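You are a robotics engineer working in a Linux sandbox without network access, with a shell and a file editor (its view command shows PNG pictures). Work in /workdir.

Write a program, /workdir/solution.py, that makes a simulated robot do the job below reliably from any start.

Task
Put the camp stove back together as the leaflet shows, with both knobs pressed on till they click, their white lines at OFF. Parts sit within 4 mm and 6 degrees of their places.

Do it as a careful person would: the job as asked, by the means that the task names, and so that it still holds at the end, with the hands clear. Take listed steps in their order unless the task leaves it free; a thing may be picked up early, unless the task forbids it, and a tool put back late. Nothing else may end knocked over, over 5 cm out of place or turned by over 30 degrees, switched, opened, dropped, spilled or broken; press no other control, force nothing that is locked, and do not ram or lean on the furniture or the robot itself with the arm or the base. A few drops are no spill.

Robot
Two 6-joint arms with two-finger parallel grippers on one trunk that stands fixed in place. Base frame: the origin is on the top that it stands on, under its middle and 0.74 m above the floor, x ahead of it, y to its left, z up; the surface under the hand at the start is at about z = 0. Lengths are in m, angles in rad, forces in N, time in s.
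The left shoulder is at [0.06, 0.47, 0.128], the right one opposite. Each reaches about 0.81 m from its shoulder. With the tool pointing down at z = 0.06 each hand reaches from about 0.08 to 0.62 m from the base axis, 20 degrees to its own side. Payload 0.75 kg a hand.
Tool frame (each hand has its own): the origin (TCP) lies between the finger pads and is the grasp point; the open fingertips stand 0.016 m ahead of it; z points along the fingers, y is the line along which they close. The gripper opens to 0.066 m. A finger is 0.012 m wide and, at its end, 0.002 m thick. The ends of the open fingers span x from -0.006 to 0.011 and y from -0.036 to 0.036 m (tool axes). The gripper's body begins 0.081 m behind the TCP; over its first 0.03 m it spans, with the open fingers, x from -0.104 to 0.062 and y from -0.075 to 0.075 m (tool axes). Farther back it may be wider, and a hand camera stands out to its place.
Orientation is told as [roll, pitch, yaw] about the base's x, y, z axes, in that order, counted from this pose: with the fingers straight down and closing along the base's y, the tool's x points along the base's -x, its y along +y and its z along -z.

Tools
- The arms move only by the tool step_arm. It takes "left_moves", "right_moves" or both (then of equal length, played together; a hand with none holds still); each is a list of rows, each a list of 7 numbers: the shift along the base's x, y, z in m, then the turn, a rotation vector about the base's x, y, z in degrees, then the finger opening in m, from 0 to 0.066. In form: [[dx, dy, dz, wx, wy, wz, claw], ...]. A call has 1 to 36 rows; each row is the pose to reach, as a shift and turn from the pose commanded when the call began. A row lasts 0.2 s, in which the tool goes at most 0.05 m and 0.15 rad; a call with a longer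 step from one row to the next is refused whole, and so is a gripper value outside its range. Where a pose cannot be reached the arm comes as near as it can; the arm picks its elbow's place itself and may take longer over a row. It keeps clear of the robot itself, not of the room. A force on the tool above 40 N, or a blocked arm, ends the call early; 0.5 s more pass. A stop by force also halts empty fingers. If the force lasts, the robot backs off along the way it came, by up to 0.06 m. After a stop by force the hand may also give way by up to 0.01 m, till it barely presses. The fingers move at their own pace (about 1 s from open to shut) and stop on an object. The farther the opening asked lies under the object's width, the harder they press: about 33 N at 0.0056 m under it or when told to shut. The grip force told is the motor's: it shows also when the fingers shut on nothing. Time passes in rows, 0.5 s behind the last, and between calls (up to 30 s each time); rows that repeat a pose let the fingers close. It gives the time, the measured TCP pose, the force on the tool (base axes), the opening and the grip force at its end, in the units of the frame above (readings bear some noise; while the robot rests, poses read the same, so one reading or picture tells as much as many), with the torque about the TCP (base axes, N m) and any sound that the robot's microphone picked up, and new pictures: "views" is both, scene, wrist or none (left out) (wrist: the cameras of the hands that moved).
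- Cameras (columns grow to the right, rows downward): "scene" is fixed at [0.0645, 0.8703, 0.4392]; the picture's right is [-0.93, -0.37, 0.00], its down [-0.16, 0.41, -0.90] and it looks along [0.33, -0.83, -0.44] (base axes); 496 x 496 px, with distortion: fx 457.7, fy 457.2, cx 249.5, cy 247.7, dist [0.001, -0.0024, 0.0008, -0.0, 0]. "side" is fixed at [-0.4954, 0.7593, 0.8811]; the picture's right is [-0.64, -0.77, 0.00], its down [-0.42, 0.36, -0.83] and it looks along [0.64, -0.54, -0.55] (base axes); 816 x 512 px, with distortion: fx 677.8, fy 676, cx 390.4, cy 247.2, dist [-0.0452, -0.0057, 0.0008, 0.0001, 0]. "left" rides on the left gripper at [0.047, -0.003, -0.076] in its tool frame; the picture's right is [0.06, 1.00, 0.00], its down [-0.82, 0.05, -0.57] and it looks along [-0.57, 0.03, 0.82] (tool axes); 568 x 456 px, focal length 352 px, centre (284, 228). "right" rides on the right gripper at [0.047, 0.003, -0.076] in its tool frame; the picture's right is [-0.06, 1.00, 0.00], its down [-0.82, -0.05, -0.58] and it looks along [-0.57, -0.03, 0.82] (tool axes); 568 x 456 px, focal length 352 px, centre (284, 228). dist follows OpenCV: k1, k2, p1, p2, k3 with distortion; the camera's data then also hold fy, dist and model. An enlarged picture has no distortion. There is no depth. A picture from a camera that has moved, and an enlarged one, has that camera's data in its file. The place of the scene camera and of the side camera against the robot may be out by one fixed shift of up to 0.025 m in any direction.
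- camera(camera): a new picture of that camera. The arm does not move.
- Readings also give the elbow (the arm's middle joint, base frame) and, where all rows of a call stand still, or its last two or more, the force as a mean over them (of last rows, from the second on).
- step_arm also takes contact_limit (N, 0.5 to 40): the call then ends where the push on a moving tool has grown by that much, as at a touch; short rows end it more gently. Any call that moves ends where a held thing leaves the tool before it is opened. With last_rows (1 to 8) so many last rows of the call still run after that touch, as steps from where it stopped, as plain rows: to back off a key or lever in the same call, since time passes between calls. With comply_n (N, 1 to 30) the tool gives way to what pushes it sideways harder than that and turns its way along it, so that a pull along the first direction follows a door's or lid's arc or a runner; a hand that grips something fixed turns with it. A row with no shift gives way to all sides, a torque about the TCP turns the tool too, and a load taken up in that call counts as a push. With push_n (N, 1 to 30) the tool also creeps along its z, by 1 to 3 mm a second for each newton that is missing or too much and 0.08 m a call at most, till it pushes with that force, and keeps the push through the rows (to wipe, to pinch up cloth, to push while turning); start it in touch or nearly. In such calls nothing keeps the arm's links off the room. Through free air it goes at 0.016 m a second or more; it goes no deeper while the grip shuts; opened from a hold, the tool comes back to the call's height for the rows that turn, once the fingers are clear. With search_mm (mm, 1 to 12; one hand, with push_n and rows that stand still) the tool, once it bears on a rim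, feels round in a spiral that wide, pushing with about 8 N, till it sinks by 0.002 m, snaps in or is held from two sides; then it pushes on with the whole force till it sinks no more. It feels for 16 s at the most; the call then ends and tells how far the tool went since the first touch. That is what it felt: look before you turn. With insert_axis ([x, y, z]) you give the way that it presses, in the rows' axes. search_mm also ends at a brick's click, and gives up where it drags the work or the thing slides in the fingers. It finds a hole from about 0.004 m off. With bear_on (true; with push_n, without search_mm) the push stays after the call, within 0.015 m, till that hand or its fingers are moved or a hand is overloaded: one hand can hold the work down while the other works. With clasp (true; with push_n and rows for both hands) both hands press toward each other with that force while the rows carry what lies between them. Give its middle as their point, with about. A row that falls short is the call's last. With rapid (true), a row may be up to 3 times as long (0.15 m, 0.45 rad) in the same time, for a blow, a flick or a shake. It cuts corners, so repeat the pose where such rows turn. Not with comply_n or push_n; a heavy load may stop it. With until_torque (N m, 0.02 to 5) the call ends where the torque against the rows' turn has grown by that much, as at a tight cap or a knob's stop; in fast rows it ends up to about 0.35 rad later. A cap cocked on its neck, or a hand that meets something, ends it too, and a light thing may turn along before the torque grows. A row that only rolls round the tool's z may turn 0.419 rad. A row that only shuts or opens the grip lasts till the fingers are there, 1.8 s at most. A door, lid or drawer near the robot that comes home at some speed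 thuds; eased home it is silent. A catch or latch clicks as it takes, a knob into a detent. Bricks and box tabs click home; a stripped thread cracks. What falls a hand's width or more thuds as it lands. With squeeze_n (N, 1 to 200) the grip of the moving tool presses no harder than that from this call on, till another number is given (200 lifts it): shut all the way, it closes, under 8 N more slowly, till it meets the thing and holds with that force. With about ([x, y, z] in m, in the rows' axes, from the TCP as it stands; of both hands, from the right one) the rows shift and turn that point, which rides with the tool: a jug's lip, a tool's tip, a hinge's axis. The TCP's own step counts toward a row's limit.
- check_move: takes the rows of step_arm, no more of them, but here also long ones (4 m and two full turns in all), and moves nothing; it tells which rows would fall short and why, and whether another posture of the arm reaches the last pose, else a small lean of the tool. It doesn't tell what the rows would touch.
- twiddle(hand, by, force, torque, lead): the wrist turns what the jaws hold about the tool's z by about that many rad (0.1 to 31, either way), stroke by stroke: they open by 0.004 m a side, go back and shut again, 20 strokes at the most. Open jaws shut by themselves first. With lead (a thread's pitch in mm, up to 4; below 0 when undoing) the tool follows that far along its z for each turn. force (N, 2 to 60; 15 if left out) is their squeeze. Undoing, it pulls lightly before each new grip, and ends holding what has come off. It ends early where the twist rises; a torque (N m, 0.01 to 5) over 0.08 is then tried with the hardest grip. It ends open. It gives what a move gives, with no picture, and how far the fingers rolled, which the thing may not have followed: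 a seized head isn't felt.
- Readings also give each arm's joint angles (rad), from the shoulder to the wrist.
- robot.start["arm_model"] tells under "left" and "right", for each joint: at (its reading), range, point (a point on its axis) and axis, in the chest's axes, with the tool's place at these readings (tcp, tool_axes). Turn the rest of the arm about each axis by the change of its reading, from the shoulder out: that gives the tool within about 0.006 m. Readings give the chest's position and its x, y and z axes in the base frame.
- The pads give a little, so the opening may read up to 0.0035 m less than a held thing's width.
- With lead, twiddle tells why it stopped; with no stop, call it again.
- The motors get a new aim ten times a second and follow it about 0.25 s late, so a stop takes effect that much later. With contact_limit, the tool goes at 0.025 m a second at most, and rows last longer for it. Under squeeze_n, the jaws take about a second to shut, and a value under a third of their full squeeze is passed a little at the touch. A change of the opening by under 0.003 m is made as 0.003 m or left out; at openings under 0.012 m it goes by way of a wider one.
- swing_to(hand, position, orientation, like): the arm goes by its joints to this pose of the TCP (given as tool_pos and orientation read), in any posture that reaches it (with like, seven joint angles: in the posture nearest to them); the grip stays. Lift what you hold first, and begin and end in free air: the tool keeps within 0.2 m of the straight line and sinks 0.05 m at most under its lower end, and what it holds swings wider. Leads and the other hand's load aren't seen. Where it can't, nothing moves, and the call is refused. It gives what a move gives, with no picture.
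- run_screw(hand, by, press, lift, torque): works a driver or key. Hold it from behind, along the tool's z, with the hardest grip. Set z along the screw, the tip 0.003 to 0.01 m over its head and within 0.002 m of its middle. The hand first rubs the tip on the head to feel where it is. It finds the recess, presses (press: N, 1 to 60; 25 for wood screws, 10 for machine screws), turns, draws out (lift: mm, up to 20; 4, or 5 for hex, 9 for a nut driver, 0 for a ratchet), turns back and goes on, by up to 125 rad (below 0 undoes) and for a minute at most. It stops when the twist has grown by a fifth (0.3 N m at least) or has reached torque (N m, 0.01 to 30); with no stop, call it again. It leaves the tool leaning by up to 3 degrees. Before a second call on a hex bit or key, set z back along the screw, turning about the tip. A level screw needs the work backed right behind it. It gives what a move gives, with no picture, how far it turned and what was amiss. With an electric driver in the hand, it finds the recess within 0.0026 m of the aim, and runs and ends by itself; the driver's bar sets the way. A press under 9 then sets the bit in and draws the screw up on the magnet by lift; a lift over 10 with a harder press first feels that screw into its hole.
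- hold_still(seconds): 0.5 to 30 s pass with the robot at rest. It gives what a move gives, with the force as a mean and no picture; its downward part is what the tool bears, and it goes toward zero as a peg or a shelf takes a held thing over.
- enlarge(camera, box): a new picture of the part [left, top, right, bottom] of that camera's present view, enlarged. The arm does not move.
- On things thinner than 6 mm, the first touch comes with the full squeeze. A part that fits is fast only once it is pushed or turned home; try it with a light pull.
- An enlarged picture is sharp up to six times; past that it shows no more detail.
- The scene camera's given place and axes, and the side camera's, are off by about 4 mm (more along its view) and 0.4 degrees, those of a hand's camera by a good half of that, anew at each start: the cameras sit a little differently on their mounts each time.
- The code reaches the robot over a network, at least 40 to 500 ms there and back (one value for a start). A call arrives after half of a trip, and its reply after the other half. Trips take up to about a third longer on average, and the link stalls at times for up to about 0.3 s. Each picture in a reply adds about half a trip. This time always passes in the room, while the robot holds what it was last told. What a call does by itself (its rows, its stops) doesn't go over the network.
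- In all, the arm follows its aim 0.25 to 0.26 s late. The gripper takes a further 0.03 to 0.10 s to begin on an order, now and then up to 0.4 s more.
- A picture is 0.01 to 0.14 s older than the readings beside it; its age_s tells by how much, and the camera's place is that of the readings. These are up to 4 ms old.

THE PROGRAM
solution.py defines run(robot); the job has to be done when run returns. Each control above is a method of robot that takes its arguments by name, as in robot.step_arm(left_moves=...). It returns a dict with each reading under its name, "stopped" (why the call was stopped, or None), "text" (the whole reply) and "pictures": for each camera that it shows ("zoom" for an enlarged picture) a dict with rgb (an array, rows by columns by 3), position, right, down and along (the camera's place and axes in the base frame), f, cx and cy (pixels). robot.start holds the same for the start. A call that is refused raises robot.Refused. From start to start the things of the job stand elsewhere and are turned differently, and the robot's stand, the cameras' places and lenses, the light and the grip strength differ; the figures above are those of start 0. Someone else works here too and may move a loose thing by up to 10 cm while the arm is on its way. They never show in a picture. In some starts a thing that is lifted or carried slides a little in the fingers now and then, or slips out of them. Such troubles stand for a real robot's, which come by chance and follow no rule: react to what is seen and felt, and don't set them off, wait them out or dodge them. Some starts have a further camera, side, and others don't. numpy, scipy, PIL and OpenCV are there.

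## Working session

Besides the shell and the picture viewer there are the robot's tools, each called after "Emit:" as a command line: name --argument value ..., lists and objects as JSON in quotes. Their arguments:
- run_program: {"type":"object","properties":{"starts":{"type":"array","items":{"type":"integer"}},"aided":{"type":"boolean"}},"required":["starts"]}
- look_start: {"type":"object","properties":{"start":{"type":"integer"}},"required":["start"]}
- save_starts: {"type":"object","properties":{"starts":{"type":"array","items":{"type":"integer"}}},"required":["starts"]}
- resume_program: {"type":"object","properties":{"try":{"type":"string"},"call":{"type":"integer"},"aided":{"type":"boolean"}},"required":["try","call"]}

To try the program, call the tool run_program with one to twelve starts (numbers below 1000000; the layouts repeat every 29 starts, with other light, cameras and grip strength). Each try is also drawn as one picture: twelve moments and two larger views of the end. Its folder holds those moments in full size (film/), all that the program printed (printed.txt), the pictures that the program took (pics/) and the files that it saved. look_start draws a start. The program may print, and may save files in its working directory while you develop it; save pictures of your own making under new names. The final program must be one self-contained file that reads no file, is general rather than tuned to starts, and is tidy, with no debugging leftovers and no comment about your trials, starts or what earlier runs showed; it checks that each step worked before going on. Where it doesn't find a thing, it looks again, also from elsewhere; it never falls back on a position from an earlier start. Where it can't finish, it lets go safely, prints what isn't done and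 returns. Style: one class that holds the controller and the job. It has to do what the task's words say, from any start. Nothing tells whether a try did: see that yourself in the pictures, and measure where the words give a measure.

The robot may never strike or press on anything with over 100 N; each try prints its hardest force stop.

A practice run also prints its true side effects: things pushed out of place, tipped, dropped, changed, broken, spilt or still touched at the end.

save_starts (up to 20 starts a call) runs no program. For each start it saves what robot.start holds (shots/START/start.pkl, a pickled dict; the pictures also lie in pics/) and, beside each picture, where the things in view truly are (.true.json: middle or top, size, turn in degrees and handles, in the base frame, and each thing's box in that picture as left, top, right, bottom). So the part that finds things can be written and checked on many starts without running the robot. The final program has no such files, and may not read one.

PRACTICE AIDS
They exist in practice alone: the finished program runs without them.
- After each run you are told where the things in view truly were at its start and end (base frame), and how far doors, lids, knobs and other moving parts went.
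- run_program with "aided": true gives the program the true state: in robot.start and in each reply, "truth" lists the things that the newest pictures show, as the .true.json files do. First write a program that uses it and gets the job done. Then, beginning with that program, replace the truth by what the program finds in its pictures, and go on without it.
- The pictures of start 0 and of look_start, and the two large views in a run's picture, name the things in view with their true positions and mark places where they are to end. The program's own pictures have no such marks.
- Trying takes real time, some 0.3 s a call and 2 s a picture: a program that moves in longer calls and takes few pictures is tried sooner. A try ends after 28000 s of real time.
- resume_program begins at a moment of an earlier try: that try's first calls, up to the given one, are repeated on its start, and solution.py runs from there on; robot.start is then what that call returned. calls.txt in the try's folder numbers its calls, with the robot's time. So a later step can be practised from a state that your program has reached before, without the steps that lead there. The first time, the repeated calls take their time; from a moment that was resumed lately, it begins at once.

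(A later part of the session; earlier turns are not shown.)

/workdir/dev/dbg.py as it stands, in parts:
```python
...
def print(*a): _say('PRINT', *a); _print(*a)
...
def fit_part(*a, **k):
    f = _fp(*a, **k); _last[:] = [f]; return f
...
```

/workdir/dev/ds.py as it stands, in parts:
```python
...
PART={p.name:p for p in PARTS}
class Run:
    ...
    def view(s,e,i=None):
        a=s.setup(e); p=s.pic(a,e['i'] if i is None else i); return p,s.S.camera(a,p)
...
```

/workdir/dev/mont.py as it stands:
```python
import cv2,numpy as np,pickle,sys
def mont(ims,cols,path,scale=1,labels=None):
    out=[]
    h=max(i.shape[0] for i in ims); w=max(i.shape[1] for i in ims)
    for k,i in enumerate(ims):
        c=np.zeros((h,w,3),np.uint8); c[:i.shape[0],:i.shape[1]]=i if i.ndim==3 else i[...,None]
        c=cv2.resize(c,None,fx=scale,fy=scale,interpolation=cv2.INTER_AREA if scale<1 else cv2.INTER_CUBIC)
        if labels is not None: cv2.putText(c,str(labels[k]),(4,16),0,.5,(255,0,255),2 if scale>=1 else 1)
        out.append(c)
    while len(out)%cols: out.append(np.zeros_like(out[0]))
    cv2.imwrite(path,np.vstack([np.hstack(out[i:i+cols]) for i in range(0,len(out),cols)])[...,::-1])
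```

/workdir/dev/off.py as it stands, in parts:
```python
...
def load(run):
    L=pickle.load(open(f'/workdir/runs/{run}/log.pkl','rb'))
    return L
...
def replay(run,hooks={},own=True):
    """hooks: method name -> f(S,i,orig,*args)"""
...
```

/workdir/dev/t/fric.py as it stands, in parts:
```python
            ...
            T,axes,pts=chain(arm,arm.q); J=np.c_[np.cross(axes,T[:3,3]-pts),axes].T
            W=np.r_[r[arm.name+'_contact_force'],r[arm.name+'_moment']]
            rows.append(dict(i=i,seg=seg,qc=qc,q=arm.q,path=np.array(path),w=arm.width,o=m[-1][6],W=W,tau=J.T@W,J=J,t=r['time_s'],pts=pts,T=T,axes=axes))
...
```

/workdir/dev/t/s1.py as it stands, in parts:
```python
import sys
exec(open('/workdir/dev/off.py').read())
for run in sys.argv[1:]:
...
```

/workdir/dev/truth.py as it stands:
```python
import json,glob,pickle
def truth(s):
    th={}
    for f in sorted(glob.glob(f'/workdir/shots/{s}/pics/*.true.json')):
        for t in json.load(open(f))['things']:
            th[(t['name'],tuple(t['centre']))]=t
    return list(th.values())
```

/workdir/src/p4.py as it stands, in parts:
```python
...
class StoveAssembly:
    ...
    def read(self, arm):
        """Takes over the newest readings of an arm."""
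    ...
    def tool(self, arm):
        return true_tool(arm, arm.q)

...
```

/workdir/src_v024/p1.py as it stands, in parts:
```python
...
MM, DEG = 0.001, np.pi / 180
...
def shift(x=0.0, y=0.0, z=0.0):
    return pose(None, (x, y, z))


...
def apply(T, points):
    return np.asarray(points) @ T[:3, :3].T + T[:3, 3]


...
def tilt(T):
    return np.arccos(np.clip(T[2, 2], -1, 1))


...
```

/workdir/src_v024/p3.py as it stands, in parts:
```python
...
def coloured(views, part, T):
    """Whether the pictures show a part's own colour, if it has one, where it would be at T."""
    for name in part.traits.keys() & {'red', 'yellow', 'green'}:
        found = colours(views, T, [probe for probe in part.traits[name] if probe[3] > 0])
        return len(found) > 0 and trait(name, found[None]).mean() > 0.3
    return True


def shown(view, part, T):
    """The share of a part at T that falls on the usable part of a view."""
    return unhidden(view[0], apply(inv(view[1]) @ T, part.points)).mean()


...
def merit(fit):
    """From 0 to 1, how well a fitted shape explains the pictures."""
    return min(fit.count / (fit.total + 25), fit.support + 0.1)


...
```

View /tmp/a.png

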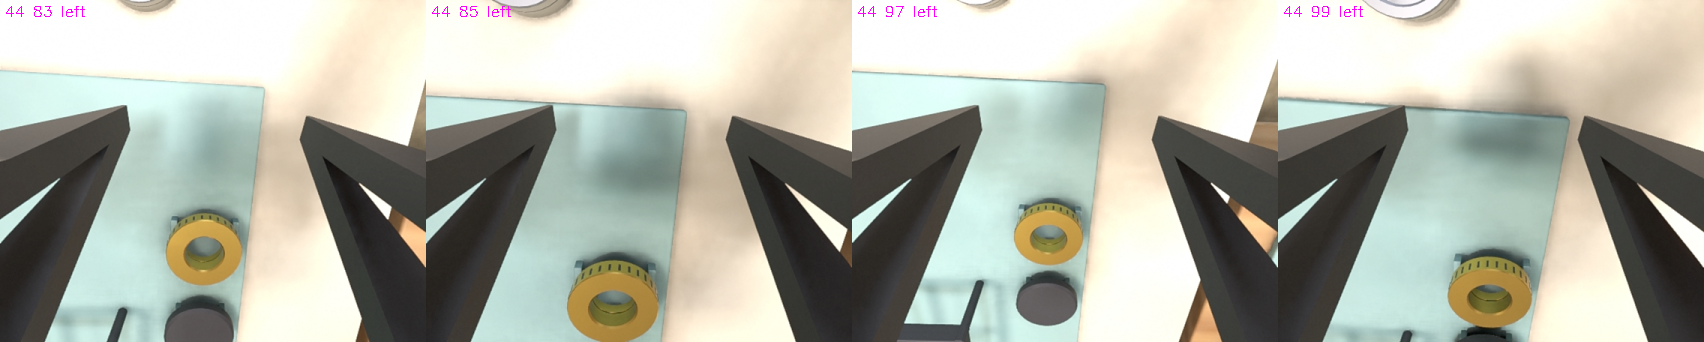

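```bash
cd /workdir; cat > dev/t/force.py <<'E'
import sys
exec(open('/workdir/dev/off.py').read())
rows=[]
for run in sys.argv[1:]:
    def step(S,i,orig,arm,point,move,rot):
        before=apply(S.tool(arm),point); f0=np.array(S.reply[arm.name+'_contact_force'])
        try: return orig()
        finally:
            f=np.array(S.reply[arm.name+'_contact_force']); rows.append((run,i+1,arm.held and arm.held.part.name,move*1000,(apply(S.tool(arm),point)-before)*1000,f,sys._getframe(3).f_code.co_name))
    replay(run,{'step':step})
pickle.dump(rows,open('/tmp/force_%s.pkl'%sys.argv[1],'wb'))
E
(python dev/t/force.py 024_start{30,34,37,38,40} & python dev/t/force.py 024_start{44,51,54,55,56}; wait) 2>&1 | tail; python - <<'E'
import pickle,numpy as np
np.set_printoptions(precision=1,suppress=True)
rows=sum((pickle.load(open(f'/tmp/force_024_start{s}.pkl','rb')) for s in (30,44)),[])
for who in set(r[6] for r in rows):
  for held in (0,1):
    R=[r for r in rows if r[6]==who and bool(r[2])==held]
    if not R: continue
    fz=np.array([r[5][2] for r in R]); print(who,held,len(R),np.percentile(fz,[1,50,90,99,100]))
    for r in sorted(R,key=lambda r:-r[5][2])[:8]: print('    ',*r)
E
```

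```text
set_down 1 36 [-2.9  3.   5.2  9.5 10.7]
     024_start38 400 knob [-0.   1.  -4.3] [-0.3  2.  -4.9] [ 1.7  7.1 10.7] set_down
     024_start38 348 knob [-0.   1.2  0. ] [-0.  -0.1 -0.1] [ 2.6 -7.4  7.2] set_down
     024_start54 360 knob [-1.   0.7  0. ] [-0.7  0.2 -0. ] [ 1.  -3.8  6.2] set_down
     024_start38 345 knob [-1.9  1.1 -2.9] [-2.3  2.2 -3.4] [-2.3  3.7  5.4] set_down
     024_start38 347 knob [ 0.5 -0.9  0. ] [ 0.5 -2.1  0. ] [0.3 0.1 4.9] set_down
     024_start54 356 knob [ 0.8  0.6 -6.3] [ 0.3  0.6 -5.4] [1.7 3.3 4.3] set_down
     024_start34 358 knob [ 0.2  0.3 -3.2] [ 0.1  0.8 -3.3] [ 0.4 -0.2  4.1] set_down
     024_start38 346 knob [ 0.4 -1.2  0. ] [-0.1 -0.3  0. ] [-2.9  7.2  4.1] set_down
insert 1 354 [-1.6  1.8  5.2 13.1 20.9]
     024_start56 147 burner base [ 0.   0.  -5.7] [ 0.2  0.2 -0.1] [-0.2  1.3 20.9] insert
     024_start56 145 burner base [ 0.   0.  -5.6] [-1.  -0.3 -1.5] [-1.5  1.6 16.1] insert
     024_start38 307 pan support [ 0.  0. -6.] [ 0.1  0.1 -4.8] [ 5.1  4.3 14.7] insert
     024_start56 146 burner base [ 0.   0.  -5.7] [-0.3 -0.  -9.3] [ 1.1  3.3 14.6] insert
     024_start54 56 drip ring [ 0.   0.  -6.8] [-0.4  0.7 -6.7] [ 1.2 -2.9 11.8] insert
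     024_start44 161 burner base [ 0.   0.  -5.2] [ 0.3 -0.3 -3.3] [ 1.7  2.  11.7] insert
     024_start54 145 burner base [ 0.   0.  -4.9] [ 0.1  0.1 -3. ] [ 4.2  8.2 11.4] insert
     024_start34 249 burner disc [ 0.   0.  -4.7] [ 0.3  0.5 -2.7] [ 3.6  1.5 10.7] insert
pick 0 718 [-3.3  3.   4.9 10.3 38.1]
     024_start44 76 None [-1.4  0.6 -5.7] [ 0.1 -0.5 -1.2] [ 0.   4.8 38.1] pick
     024_start44 75 None [-3.   0.6 -9.4] [-2.8  0.  -7.5] [ 4.8 -0.4 16.2] pick
     024_start37 333 None [ 1.1  0.2 -0. ] [ 1.   0.7 -0.5] [ 6.4 -1.7 13.1] pick
     024_start30 352 None [ 2.1 -0.6 -0.1] [ 0.8 -0.  -0.2] [ 5.9  0.4 12.4] pick
     024_start54 323 None [-1.3  0.6 -3.5] [-0.5  0.3 -3.7] [ 5.7 -1.  11.7] pick
     024_start30 348 None [-2.4 -0.1 -1.2] [-0.9  0.2 -1.6] [12.4  0.5 11.2] pick
     024_start30 354 None [ 1.1 -0.2 -0. ] [ 2.  -0.1 -0.3] [ 3.6  1.5 11.1] pick
     024_start55 366 None [-1.3 -0.1  0.1] [-0.4 -0.1 -1.9] [ 5.   6.9 10.4] pick
<lambda> 1 1120 [-5.6  1.1  3.2  4.4  5. ]
     024_start56 166 flame ring [-0.9  1.7 -7. ] [-1.   1.7 -8.1] [ 3.6 -4.4  5. ] <lambda>
     024_start56 209 flame ring [-2.4  0.8 -9.7] [-1.8  0.9 -8.9] [2.  1.2 5. ] <lambda>
     024_start54 397 knob [-0.8  1.  -3.7] [-0.3 -0.  -3.3] [1.2 0.8 4.9] <lambda>
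     024_start56 352 knob [ 1.2  0.2 -2.6] [ 0.4 -0.  -1.8] [ 2.6 -4.6  4.8] <lambda>
     024_start56 382 knob [ 1.3 -0.2 -4.3] [ 2.5 -1.  -3.9] [-0.6  2.2  4.7] <lambda>
     024_start56 387 knob [ 1.   0.  -2.8] [-0.1  1.2 -1.3] [1.1 1.2 4.7] <lambda>
     024_start55 379 knob [-1.6  0.  -4.4] [-2.1  0.7 -3.7] [ 0.5 -0.6  4.5] <lambda>
     024_start30 360 knob [ 1.4  1.3 -8.6] [ 0.3  1.2 -9.2] [0.7 1.6 4.4] <lambda>
```

```bash
cd /workdir; (python dev/harvest2.py 024_start{30,34,37,38,40} 023_start0 & python dev/harvest2.py 024_start{44,51,54,55,56} 023_start2; wait) 2>&1 | tail -12
```

```text
024_start30 216
024_start34 222
024_start37 216
024_start38 238
024_start40 228
023_start0 286
024_start44 236
024_start51 222
024_start54 240
024_start55 228
024_start56 228
023_start2 354
```

```bash
cd /workdir; cat > dev/t/neg.py <<'E'
exec(open('/workdir/dev/ds.py').read())
rng=np.random.default_rng(0)
def feats(v,part,f):
    if not f.edges: return None
    e=f.edges[0][2]; good=e.weight*(abs(e.error)<1); k=e.outline
    n=e.normal[k]; g=good[k]
    sect=min(((n@(np.cos(a),np.sin(a))>.6)*g).sum()/((n@(np.cos(a),np.sin(a))>.6).sum()+3) for a in np.arange(8)*np.pi/4) if k.any() else 0
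    return dict(m=float(merit(f)),n=float(f.count),tot=f.total,s=float(f.support),low=apply(f.T,part.points)[:,2].min()*1000,t=tilt(f.T)/DEG,col=coloured([v],part,f.T),sect=float(sect),shown=shown(v,part,f.T),T=f.T)
rows=[]
for run in sys.argv[1:]:
    R=Run(run)
    for e in R.E:
        if e['what']!='inspect' or 'after' not in e or (e['i'],e['arm']) not in R.looks: continue
        part=PART[e['part']]; v=R.view(R.looks[e['i'],e['arm']])
        if run[:3]=='023':
            if tilt(e['after'])>.7 and part.small:
                f=fit_part([v],part,e['after'])
                rows.append((2,run,e['i'],part.name,feats(v,part,f)))
            continue
        if tilt(e['after'])>.7: continue
        rows.append((1,run,e['i'],part.name,feats(v,part,fit_part([v],part,e['before']))))
        for k in range(2):
            for _ in range(30):
                a=rng.uniform(0,6.28); T=shift(*rng.uniform(.05,.08)*np.array([np.cos(a),np.sin(a)]))@e['after']
                if shown(v,part,T)>.7*shown(v,part,e['after']): break
            f=fit_part([v],part,T)
            rows.append((0,run,e['i'],part.name,feats(v,part,f),norm((f.T-e['after'])[:2,3])*1000,'plain'))
            if merit(f)<part.sure:
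                f=fit_part([v],part,T,True)
                rows.append((0,run,e['i'],part.name,feats(v,part,f),norm((f.T-e['after'])[:2,3])*1000,'thorough'))
pickle.dump(rows,open('/tmp/neg_%s.pkl'%sys.argv[1],'wb'))
E
time (python dev/t/neg.py 024_start{30,34,37,38,40} 023_start0 & python dev/t/neg.py 024_start{44,51,54,55,56} 023_start2; wait) 2>&1 | tail
cat > dev/t/neg2.py <<'E'
import pickle,numpy as np
rows=sum((pickle.load(open(f'/tmp/neg_024_start{s}.pkl','rb')) for s in (30,44)),[])
F=lambda f:'m%.2f n%d/%d s%.2f low%.0f t%.0f col%d sect%.2f sh%.2f'%tuple(f[k] for k in('m','n','tot','s','low','t','col','sect','shown'))
for name in dict.fromkeys(r[3] for r in rows):
    R=[r for r in rows if r[3]==name and r[4]]
    pos=[r[4] for r in R if r[0]==1]; print('==',name,len(pos),'pos min/med',{k:np.round(np.percentile([p[k] for p in pos],[0,10,50]),2).tolist() for k in('m','low','sect','shown')},'col',np.mean([p['col'] for p in pos]))
    for r in R:
        if r[0]==2: print('    OVER',r[1][3:],r[2],F(r[4]))
    neg=[r for r in R if r[0]==0 and r[5]>12]; bad=[r for r in neg if r[4]['m']>.4]
    print('  negatives',len(neg),'passing',len(bad))
    for r in sorted(bad,key=lambda r:-r[4]['m'])[:14]: print('    ',r[1][3:],r[2],r[6],'d%.0f'%r[5],F(r[4]))
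E
python dev/t/neg2.py
```

```text
== drip ring 22 pos min/med {'m': [0.21, 0.42, 0.71], 'low': [2.72, 2.98, 6.78], 'sect': [0.01, 0.32, 0.42], 'shown': [0.64, 0.69, 0.71]} col 1.0
  negatives 88 passing 0
== burner base 22 pos min/med {'m': [0.46, 0.55, 0.69], 'low': [-3.32, -2.76, -0.2], 'sect': [0.17, 0.23, 0.43], 'shown': [1.0, 1.0, 1.0]} col 1.0
    OVER _start0 119 m0.67 n259/365 s0.84 low57 t90 col1 sect0.70 sh1.00
    OVER _start2 112 m0.42 n49/94 s0.53 low-9 t117 col1 sect0.00 sh1.00
    OVER _start2 127 m0.41 n48/92 s0.52 low-5 t114 col1 sect0.00 sh1.00
    OVER _start2 141 m0.53 n79/125 s0.63 low-11 t71 col1 sect0.00 sh1.00
    OVER _start2 152 m0.55 n114/184 s0.61 low21 t179 col1 sect0.39 sh1.00
    OVER _start2 199 m0.63 n202/294 s0.71 low66 t104 col1 sect0.42 sh1.00
  negatives 88 passing 12
     _start37 77 thorough d79 m0.65 n47/47 s1.00 low-9 t76 col1 sect0.00 sh0.61
     _start44 139 thorough d83 m0.60 n70/94 s0.75 low-13 t111 col1 sect0.00 sh0.51
     _start44 139 thorough d74 m0.57 n46/55 s0.84 low5 t75 col1 sect0.00 sh0.76
     _start56 87 thorough d72 m0.52 n77/122 s0.63 low-11 t78 col1 sect0.00 sh1.00
     _start54 90 thorough d72 m0.52 n78/124 s0.63 low-12 t70 col1 sect0.00 sh1.00
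     _start56 71 thorough d62 m0.51 n47/68 s0.69 low-13 t77 col1 sect0.00 sh0.56
     _start51 117 thorough d64 m0.49 n44/66 s0.67 low-7 t60 col1 sect0.00 sh0.51
     _start34 112 plain d60 m0.49 n66/111 s0.59 low-21 t68 col1 sect0.00 sh1.00
     _start34 112 thorough d60 m0.49 n66/111 s0.59 low-21 t68 col1 sect0.00 sh1.00
     _start40 154 thorough d40 m0.44 n52/92 s0.57 low53 t84 col1 sect0.00 sh1.00
     _start38 98 thorough d49 m0.41 n40/72 s0.56 low-23 t67 col1 sect0.00 sh0.92
     _start40 154 thorough d31 m0.41 n37/66 s0.56 low47 t84 col1 sect0.00 sh0.87
== flame ring 21 pos min/med {'m': [0.65, 0.67, 0.71], 'low': [-1.82, 6.57, 8.71], 'sect': [0.35, 0.37, 0.4], 'shown': [1.0, 1.0, 1.0]} col 1.0
    OVER _start0 261 m0.71 n273/359 s0.79 low57 t180 col1 sect0.72 sh1.00
    OVER _start2 285 m0.72 n277/359 s0.80 low56 t179 col1 sect0.71 sh1.00
    OVER _start2 497 m0.62 n228/342 s0.77 low67 t106 col1 sect0.61 sh1.00
  negatives 84 passing 2
     _start40 208 thorough d63 m0.42 n95/205 s0.46 low-8 t94 col0 sect0.00 sh1.00
     _start34 140 thorough d53 m0.41 n84/179 s0.33 low-30 t99 col0 sect0.00 sh0.98
== burner disc 20 pos min/med {'m': [0.62, 0.63, 0.69], 'low': [-1.27, 7.75, 8.27], 'sect': [0.27, 0.45, 0.91], 'shown': [1.0, 1.0, 1.0]} col 1.0
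    OVER _start0 380 m0.69 n211/284 s0.87 low59 t180 col1 sect0.70 sh1.00
    OVER _start0 466 m0.81 n220/248 s0.88 low60 t179 col1 sect0.68 sh1.00
    OVER _start2 589 m0.76 n207/249 s0.80 low57 t179 col1 sect0.55 sh1.00
    OVER _start2 606 m0.77 n212/250 s0.84 low57 t179 col1 sect0.71 sh1.00
  negatives 80 passing 2
     _start37 196 thorough d111 m0.45 n125/250 s0.35 low-20 t91 col1 sect0.04 sh1.00
     _start54 233 thorough d46 m0.42 n92/186 s0.32 low-14 t92 col1 sect0.00 sh1.00
== pan support 20 pos min/med {'m': [0.59, 0.8, 0.88], 'low': [1.16, 5.61, 6.29], 'sect': [0.47, 0.61, 0.82], 'shown': [0.35, 0.36, 0.4]} col 1.0
  negatives 76 passing 24
     _start56 310 thorough d67 m0.76 n245/298 s0.82 low6 t4 col1 sect0.71 sh0.39
     _start40 313 thorough d67 m0.76 n235/287 s0.82 low6 t3 col1 sect0.69 sh0.39
     _start40 284 thorough d67 m0.69 n203/269 s0.75 low-4 t6 col1 sect0.27 sh0.39
     _start38 234 thorough d60 m0.59 n292/473 s0.62 low6 t0 col1 sect0.02 sh0.42
     _start56 279 plain d66 m0.56 n260/440 s0.59 low7 t0 col1 sect0.00 sh0.42
     _start37 270 thorough d60 m0.56 n256/434 s0.59 low6 t0 col1 sect0.01 sh0.35
     _start55 249 plain d66 m0.52 n235/427 s0.55 low6 t0 col1 sect0.27 sh0.32
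     _start55 278 thorough d60 m0.52 n307/566 s0.54 low6 t1 col1 sect0.08 sh0.38
     _start37 241 plain d70 m0.51 n146/261 s0.56 low7 t0 col1 sect0.02 sh0.38
     _start30 251 thorough d60 m0.50 n293/564 s0.52 low6 t0 col1 sect0.01 sh0.36
     _start56 310 thorough d65 m0.50 n246/473 s0.52 low-4 t3 col1 sect0.27 sh0.39
     _start56 279 thorough d66 m0.49 n329/641 s0.51 low-4 t1 col1 sect0.31 sh0.42
     _start54 259 thorough d69 m0.49 n211/404 s0.52 low-6 t5 col1 sect0.22 sh0.31
     _start34 257 thorough d68 m0.49 n276/541 s0.51 low-8 t0 col1 sect0.34 sh0.40
== knob 26 pos min/med {'m': [0.62, 0.69, 0.74], 'low': [-1.19, -0.46, 7.12], 'sect': [0.26, 0.43, 0.6], 'shown': [1.0, 1.0, 1.0]} col 1.0
    OVER _start0 609 m0.40 n64/137 s0.43 low66 t88 col1 sect0.06 sh1.00
    OVER _start0 690 m0.62 n92/125 s0.74 low60 t88 col1 sect0.36 sh1.00
    OVER _start0 699 m0.74 n140/166 s0.92 low60 t90 col1 sect0.71 sh1.00
    OVER _start2 820 m0.63 n105/143 s0.73 low60 t179 col1 sect0.48 sh1.00
    OVER _start2 840 m0.54 n90/142 s0.61 low57 t89 col1 sect0.38 sh1.00
    OVER _start2 848 m0.56 n93/143 s0.63 low57 t89 col1 sect0.40 sh1.00
  negatives 104 passing 0
== wind shield 21 pos min/med {'m': [0.21, 0.78, 0.79], 'low': [-3.51, 5.28, 5.96], 'sect': [0.0, 0.0, 0.64], 'shown': [0.73, 0.83, 0.86]} col 1.0
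  negatives 70 passing 17
     _start44 449 thorough d96 m0.84 n221/239 s0.93 low8 t54 col0 sect0.00 sh0.73
     _start30 416 thorough d111 m0.83 n264/295 s0.90 low6 t50 col0 sect0.00 sh0.84
     _start44 390 thorough d129 m0.77 n96/100 s0.96 low21 t52 col0 sect0.00 sh0.88
     _start51 367 thorough d106 m0.67 n188/255 s0.74 low18 t51 col0 sect0.00 sh0.76
     _start56 396 thorough d97 m0.67 n119/153 s0.78 low41 t51 col0 sect0.00 sh0.61
     _start56 435 thorough d12 m0.63 n218/320 s0.68 low-6 t4 col1 sect0.01 sh0.91
     _start34 399 thorough d45 m0.49 n127/236 s0.54 low13 t7 col1 sect0.00 sh0.68
     _start44 390 thorough d50 m0.48 n110/205 s0.54 low16 t15 col1 sect0.00 sh0.57
     _start30 416 thorough d89 m0.48 n105/197 s0.54 low39 t21 col0 sect0.00 sh0.47
     _start37 397 thorough d57 m0.45 n127/258 s0.50 low6 t0 col1 sect0.00 sh0.73
     _start37 397 plain d57 m0.45 n127/258 s0.49 low6 t0 col1 sect0.00 sh0.73
     _start44 406 thorough d47 m0.45 n137/281 s0.49 low-0 t3 col1 sect0.00 sh0.80
     _start38 435 plain d42 m0.44 n138/288 s0.48 low5 t0 col1 sect0.00 sh0.81
     _start44 406 plain d50 m0.43 n131/279 s0.47 low1 t4 col1 sect0.00 sh0.79
real	1m36.991s
user	3m4.694s
sys	0m0.327s
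```

```bash
cd /workdir && wc -l src/*.py dev/dbg.py && cat dev/build.sh && cat src/p1.py
```

```text
  292 src/p1.py
  191 src/p2.py
  206 src/p3.py
  784 src/p4.py
   70 dev/dbg.py
 1543 total
#!/bin/bash
cd /workdir
if [ "$1" = final ]; then cat src/p?.py > solution.py; else cat src/p?.py dev/dbg.py $1 > solution.py; fi
python -m py_compile solution.py && wc -l solution.py
"""Puts a two-burner camp stove back together, step by step as its leaflet shows.

Each arm serves the burner on its own side. Things are located by fitting their edges in the hand
cameras' pictures, and the same pictures of the stove calibrate each arm's joints as the job goes on.
"""
from contextlib import suppress
from types import SimpleNamespace as Rec

import cv2
import numpy as np
from numpy.linalg import inv, norm
from scipy.optimize import least_squares
from scipy.spatial import ConvexHull
from scipy.spatial.transform import Rotation

MM, DEG = 0.001, np.pi / 180


# ---------------------------------------------------------------- poses

def pose(rot=None, pos=(0, 0, 0)):
    T = np.eye(4)
    if rot is not None:
        T[:3, :3] = rot
    T[:3, 3] = pos
    return T


def turn(vector):
    return cv2.Rodrigues(np.asarray(vector, float))[0]


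def turn_vector(rot):
    return Rotation.from_matrix(rot).as_rotvec()


def shift(x=0.0, y=0.0, z=0.0):
    return pose(None, (x, y, z))


def spin(x=0.0, y=0.0, z=0.0):
    return pose(turn((x, y, z)))


def apply(T, points):
    return np.asarray(points) @ T[:3, :3].T + T[:3, 3]


def unit(v):
    return v / np.maximum(norm(v, axis=-1, keepdims=True), 1e-12)


def nudge(T, x):
    """T moved by x: a turn about its own origin and a shift, both in its own axes."""
    return T @ pose(turn(x[:3]), x[3:])


def gap(A, B):
    """The x for which nudge(A, x) is B."""
    D = inv(A) @ B
    return np.r_[turn_vector(D[:3, :3]), D[:3, 3]]


def slopes(T, moved, count):
    """How a pose moved(x) departs from T, in the terms of nudge, with each of count small numbers x."""
    return np.array([gap(T, moved(x)) for x in 1e-5 * np.eye(count)]).T / 1e-5


def tipped(*steps):
    """Turns that tip a thing, given as an angle in degrees and the number of directions in which to tip it."""
    return [spin(*angle * DEG * np.array([np.cos(a), np.sin(a)])) for angle, count in steps
            for a in np.arange(count) * 2 * np.pi / count]


def tilt(T):
    return np.arccos(np.clip(T[2, 2], -1, 1))


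def heading(T):
    return np.arctan2(T[1, 0] - T[0, 1], T[0, 0] + T[1, 1])


DOWN = spin(y=np.pi)


# ---------------------------------------------------------------- solids

def lathe(profile, at=(0, 0), cue=None, inner=True):
    """A solid of revolution about z from its (radius, height) outline in mm.

    cue tells what sets its outline off from the background; with inner, its other edges show as well."""
    profile, at = np.array(profile, float) * MM, np.array([*at, 0.0]) * MM
    around = np.linspace(0, 2 * np.pi, 20, endpoint=False)
    corners = np.array([(r * np.cos(a), r * np.sin(a), z) for r, z in profile for a in around]) + at
    return Rec(profile=profile, at=at, corners=corners, cue=cue, inner=inner)


def hull(corners, cue=None, inner=True):
    """A convex solid from its corners in mm."""
    h = ConvexHull(np.array(corners, float) * MM)
    creases = [np.intersect1d(h.simplices[i], h.simplices[j]) for i, row in enumerate(h.neighbors) for j in row
               if i < j and h.equations[i, :3] @ h.equations[j, :3] < 0.99]
    return Rec(profile=None, corners=h.points, planes=np.unique(h.equations.round(9), axis=0),
               creases=h.points[np.array(creases)], cue=cue, inner=inner)


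def block(xs, ys, zs, cue=None, inner=True):
    return hull([(x, y, z) for x in xs for y in ys for z in zs], cue, inner)


def first_hit(shape, eye, rays):
    """How far along each unit ray from eye a list of solids begins (inf where it is missed)."""
    near = np.full(len(rays), np.inf)
    rays = np.where(abs(rays) < 1e-9, 1e-9, rays)
    for s in shape:
        if s.profile is None:
            rate = s.planes[:, :3] @ rays.T + 1e-12
            t = -(s.planes[:, :3] @ eye + s.planes[:, 3])[:, None] / rate
            enter, leave = np.where(rate < 0, t, -np.inf).max(0), np.where(rate > 0, t, np.inf).min(0)
            near = np.where((enter < leave) & (enter > 0), np.minimum(near, enter), near)
            continue
        o = eye - s.at
        r, z = s.profile.T[..., None]
        mid = np.array([0, 0, (z.min() + z.max()) / 2]) - o
        k = np.flatnonzero(mid @ mid - (rays @ mid) ** 2 < r.max() ** 2 + np.ptp(z) ** 2 / 4)
        d, dr = rays[k], r[1:] - r[:-1]
        t0, t1 = (z[:-1] - o[2]) / d[:, 2], (z[1:] - z[:-1]) / d[:, 2]
        dd, od = (d[:, :2] ** 2).sum(1), d[:, :2] @ o[:2]
        qa = dd * t1 ** 2 - dr ** 2
        qb = t1 * (od + t0 * dd) - r[:-1] * dr
        qc = o[:2] @ o[:2] + 2 * t0 * od + t0 ** 2 * dd - r[:-1] ** 2
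        with np.errstate(invalid='ignore', divide='ignore'):
            root = np.sqrt(qb ** 2 - qa * qc)
            for u in ((-qb - root) / qa, (-qb + root) / qa):
                t = t0 + u * t1
                near[k] = np.minimum(near[k], np.where((u >= 0) & (u <= 1) & (t > 0), t, np.inf).min(0))
    return near


def segment(a, b, step):
    """Points and tangents along a straight edge."""
    n = max(1, int(norm(b - a) / step))
    return np.c_[a + (np.arange(n)[:, None] + 0.5) / n * (b - a), np.tile(unit(b - a), (n, 1))]


def sharp_edges(s, step):
    """Points and tangents along the sharp edges of a solid."""
    known = vars(s).setdefault('edges', {})
    if step not in known:
        if s.profile is None:
            known[step] = np.vstack([segment(a, b, step) for a, b in s.creases])
        else:
            known[step] = np.array([(*(s.at + (r * np.cos(a), r * np.sin(a), z)), -np.sin(a), np.cos(a), 0)
                                    for r, z in np.unique(s.profile[s.profile[:, 0] > 0], axis=0)
                                    for a in np.arange(0, 2 * np.pi, min(step / r, 0.4))])
    return known[step]


def flanks(s, eye, step):
    """Points and tangents along the lines where a round solid curves out of sight from eye."""
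    lines = []
    if s.profile is not None:
        o = eye - s.at
        for (r0, z0), (r1, z1) in zip(s.profile[:-1], s.profile[1:]):
            if abs(z1 - z0) < 2 * MM:
                continue
            c = (r0 + (r1 - r0) * (o[2] - z0) / (z1 - z0)) / max(norm(o[:2]), 1e-9)
            for a in np.arctan2(o[1], o[0]) + np.arccos(c) * np.array([-1, 1]) if abs(c) < 1 else ():
                way = np.array([np.cos(a), np.sin(a), 0])
                lines.append(segment(s.at + r0 * way + (0, 0, z0), s.at + r1 * way + (0, 0, z1), step))
    return lines


def visible_edges(pic, shape, T, step, coarse):
    """The edge points that show in a picture of a shape whose pose in the camera's frame is T.

    With coarse, a coloured solid gives only those edges that stand against the background."""
    eye = inv(T)[:3, 3]
    lines = [(i, line) for i, s in enumerate(shape) if s.cue for line in [sharp_edges(s, step), *flanks(s, eye, step)]]
    edges = np.vstack([line for _, line in lines])
    owner = np.concatenate([np.full(len(line), i) for i, line in lines])
    free = unhidden(pic, apply(T, edges[:, :3]))
    P, tangent, owner = edges[free, :3], edges[free, 3:], owner[free]
    across = unit(np.cross(P - eye, tangent))
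    beside = np.vstack([P + 0.05 * MM * across, P - 0.05 * MM * across]) - eye
    a, b = first_hit(shape, eye, unit(beside)).reshape(2, -1) - norm(P - eye, axis=1)
    outline = np.maximum(a, b) > 1.5 * MM
    k = (abs(np.minimum(a, b)) < 1.2 * MM) & (outline | np.array([s.inner for s in shape])[owner])
    if coarse:
        k &= np.isinf(np.maximum(a, b)) | np.array([s.cue == 'any' for s in shape])[owner]
    across *= np.where(a > b, 1, -1)[:, None]
    return Rec(P=P[k], tangent=tangent[k], across=across[k], outline=outline[k], owner=owner[k])


# ---------------------------------------------------------------- fitting shapes to pictures

def project(pic, points):
    """Pixels of points given in the camera's frame."""
    return points[..., :2] / np.maximum(points[..., 2:], 1e-3) * pic.f + pic.centre


def on_level(pic, cam, pixels, height):
    """Where the lines of sight through pixels meet a level plane."""
    rays = np.c_[(pixels - pic.centre) / pic.f, np.ones(len(pixels))] @ cam[:3, :3].T
    return cam[:3, 3] + rays * (height - cam[2, 3]) / np.minimum(rays[:, 2:], -0.05)


def unhidden(pic, points):
    """Which of the points, given in the camera's frame, fall on a usable part of the picture."""
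    u, v = np.clip(project(pic, points), 0, np.array(pic.hidden.shape[::-1]) - 1).round().astype(int).T
    return (pic.hidden[v, u] == 0) & (points[:, 2] > 0.02)


def covered(pic, things, margin=3):
    """The picture with the outlines of things, each a shape and its camera-frame pose, marked as hidden."""
    mask = np.zeros_like(pic.hidden)
    for shape, T in things:
        for s in shape:
            points = apply(T, s.corners)
            points = points[points[:, 2] > 5 * MM]
            if len(points) > 2:
                cv2.fillConvexPoly(mask, cv2.convexHull(project(pic, points).round().astype(np.int32)), 1)
    return Rec(**{**vars(pic), 'hidden': pic.hidden | cv2.dilate(mask, np.ones((2 * margin + 1,) * 2))})


CUES = {'dark': (-1 / 3, -1 / 3, -1 / 3), 'brass': (0.6, 0.6, -1.2), 'red': (1, -0.5, -0.5),
        'green': (-1.4, 0.6, 0), 'white': (0, 0.5, 0.5)}


def match_edges(pic, shape, T, reach, step):
    """For each visible edge point of a shape, the best edge in the picture within reach pixels, with a weight."""
    e = visible_edges(pic, shape, T, step, reach > 10)
    if not len(e.P):
        return None
    uv = project(pic, apply(T, e.P))
    along = unit(project(pic, apply(T, e.P + 1e-4 * e.tangent)) - uv)
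    e.normal = np.c_[along[:, 1], -along[:, 0]]
    e.normal *= np.sign(((project(pic, apply(T, e.P + 1e-4 * e.across)) - uv) * e.normal).sum(1))[:, None]
    s = np.arange(-reach - 1.5, reach + 1.6, 0.5)
    grid = uv[:, None] + s[:, None] * e.normal[:, None]
    strip = sum(cv2.remap(pic.smooth, (grid + k * along[:, None]).astype(np.float32), None, cv2.INTER_LINEAR,
                          borderMode=cv2.BORDER_REPLICATE) for k in (-1, 0, 1)) / 3
    fall = strip[:, :-4] - strip[:, 4:]
    strength = np.sqrt(np.einsum('ijk,ijk->ij', fall, fall) / 3)
    cues = np.array([solid.cue or '' for solid in shape])[e.owner]
    for cue in CUES.keys() & set(cues):
        k = e.outline & (cues == cue)
        strength[k] = fall[k] @ np.array(CUES[cue], np.float32)
    strength /= strip.mean((1, 2))[:, None] + 15
    a, b, c, s = strength[:, :-2], strength[:, 1:-1], strength[:, 2:], s[3:-3]
    merit = np.where((b >= a) & (b > c) & (b > 0), np.sqrt(abs(b)) * np.exp(-0.5 * (s / reach) ** 2), 0)
    best = np.arange(len(b)), merit.argmax(1)
    a, b, c, found = a[best], b[best], c[best], merit[best] > 0
    e.weight = np.clip((b - 0.02) / 0.12, 0, 1) * found
    e.target = uv + (found * (s[best[1]] + 0.25 * (a - c) / np.minimum(a - 2 * b + c, -1e-6)))[:, None] * e.normal
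    return e


def fit_shape(views, shape, T, doubt, reaches=(10, 6, 3, 2), expected=None, step=1.5 * MM):
    """Refines the pose T of a shape on the edges in views, a list of (picture, camera pose).

    doubt is the covariance of the expected pose (T, if none is given), in the terms of nudge. The result tells
    which share of the shape's outline (support) and how many edge points in all (count) were found again."""
    expected, trust = T if expected is None else expected, inv(doubt)
    fit = Rec(T=T, doubt=doubt, support=0.0, count=0.0, total=0, edges=[])
    for reach in reaches:
        found = [(pic, inv(cam), match_edges(pic, shape, inv(cam) @ fit.T, reach, step)) for pic, cam in views]
        fit.edges = [entry for entry in found if entry[2]]
        if not fit.edges:
            return fit
        for scale in (reach / 2, reach / 3, max(reach / 5, 0.5)):
            H, g = trust, -trust @ gap(expected, fit.T)
            for pic, world, e in fit.edges:
                C = world @ fit.T
                Q = apply(C, e.P)
                e.error = ((e.target - project(pic, Q)) * e.normal).sum(1)
                pull = np.c_[e.normal, -(e.normal * Q[:, :2]).sum(1) / Q[:, 2]] * (pic.f / Q[:, 2:]) @ C[:3, :3]
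                J = np.c_[np.cross(e.P, pull), pull]
                w = e.weight / (1 + (e.error / scale) ** 2) ** 2
                H, g = H + J.T @ (J * w[:, None]), g + J.T @ (w * e.error)
            fit.T = nudge(fit.T, np.linalg.solve(H, g))
    good = np.concatenate([e.weight * (abs(e.error) < 1.0) for _, _, e in fit.edges])
    outline = np.concatenate([e.outline for _, _, e in fit.edges])
    fit.doubt, fit.count, fit.total = inv(H), good.sum(), len(good)
    fit.support = good[outline].sum() / max(outline.sum(), 1)
    return fit


def spread(turns, shifts):
    """A covariance for nudge from standard deviations in degrees and mm."""
    return np.diag(np.r_[np.ones(3) * turns * DEG, np.ones(3) * shifts * MM] ** 2)
```

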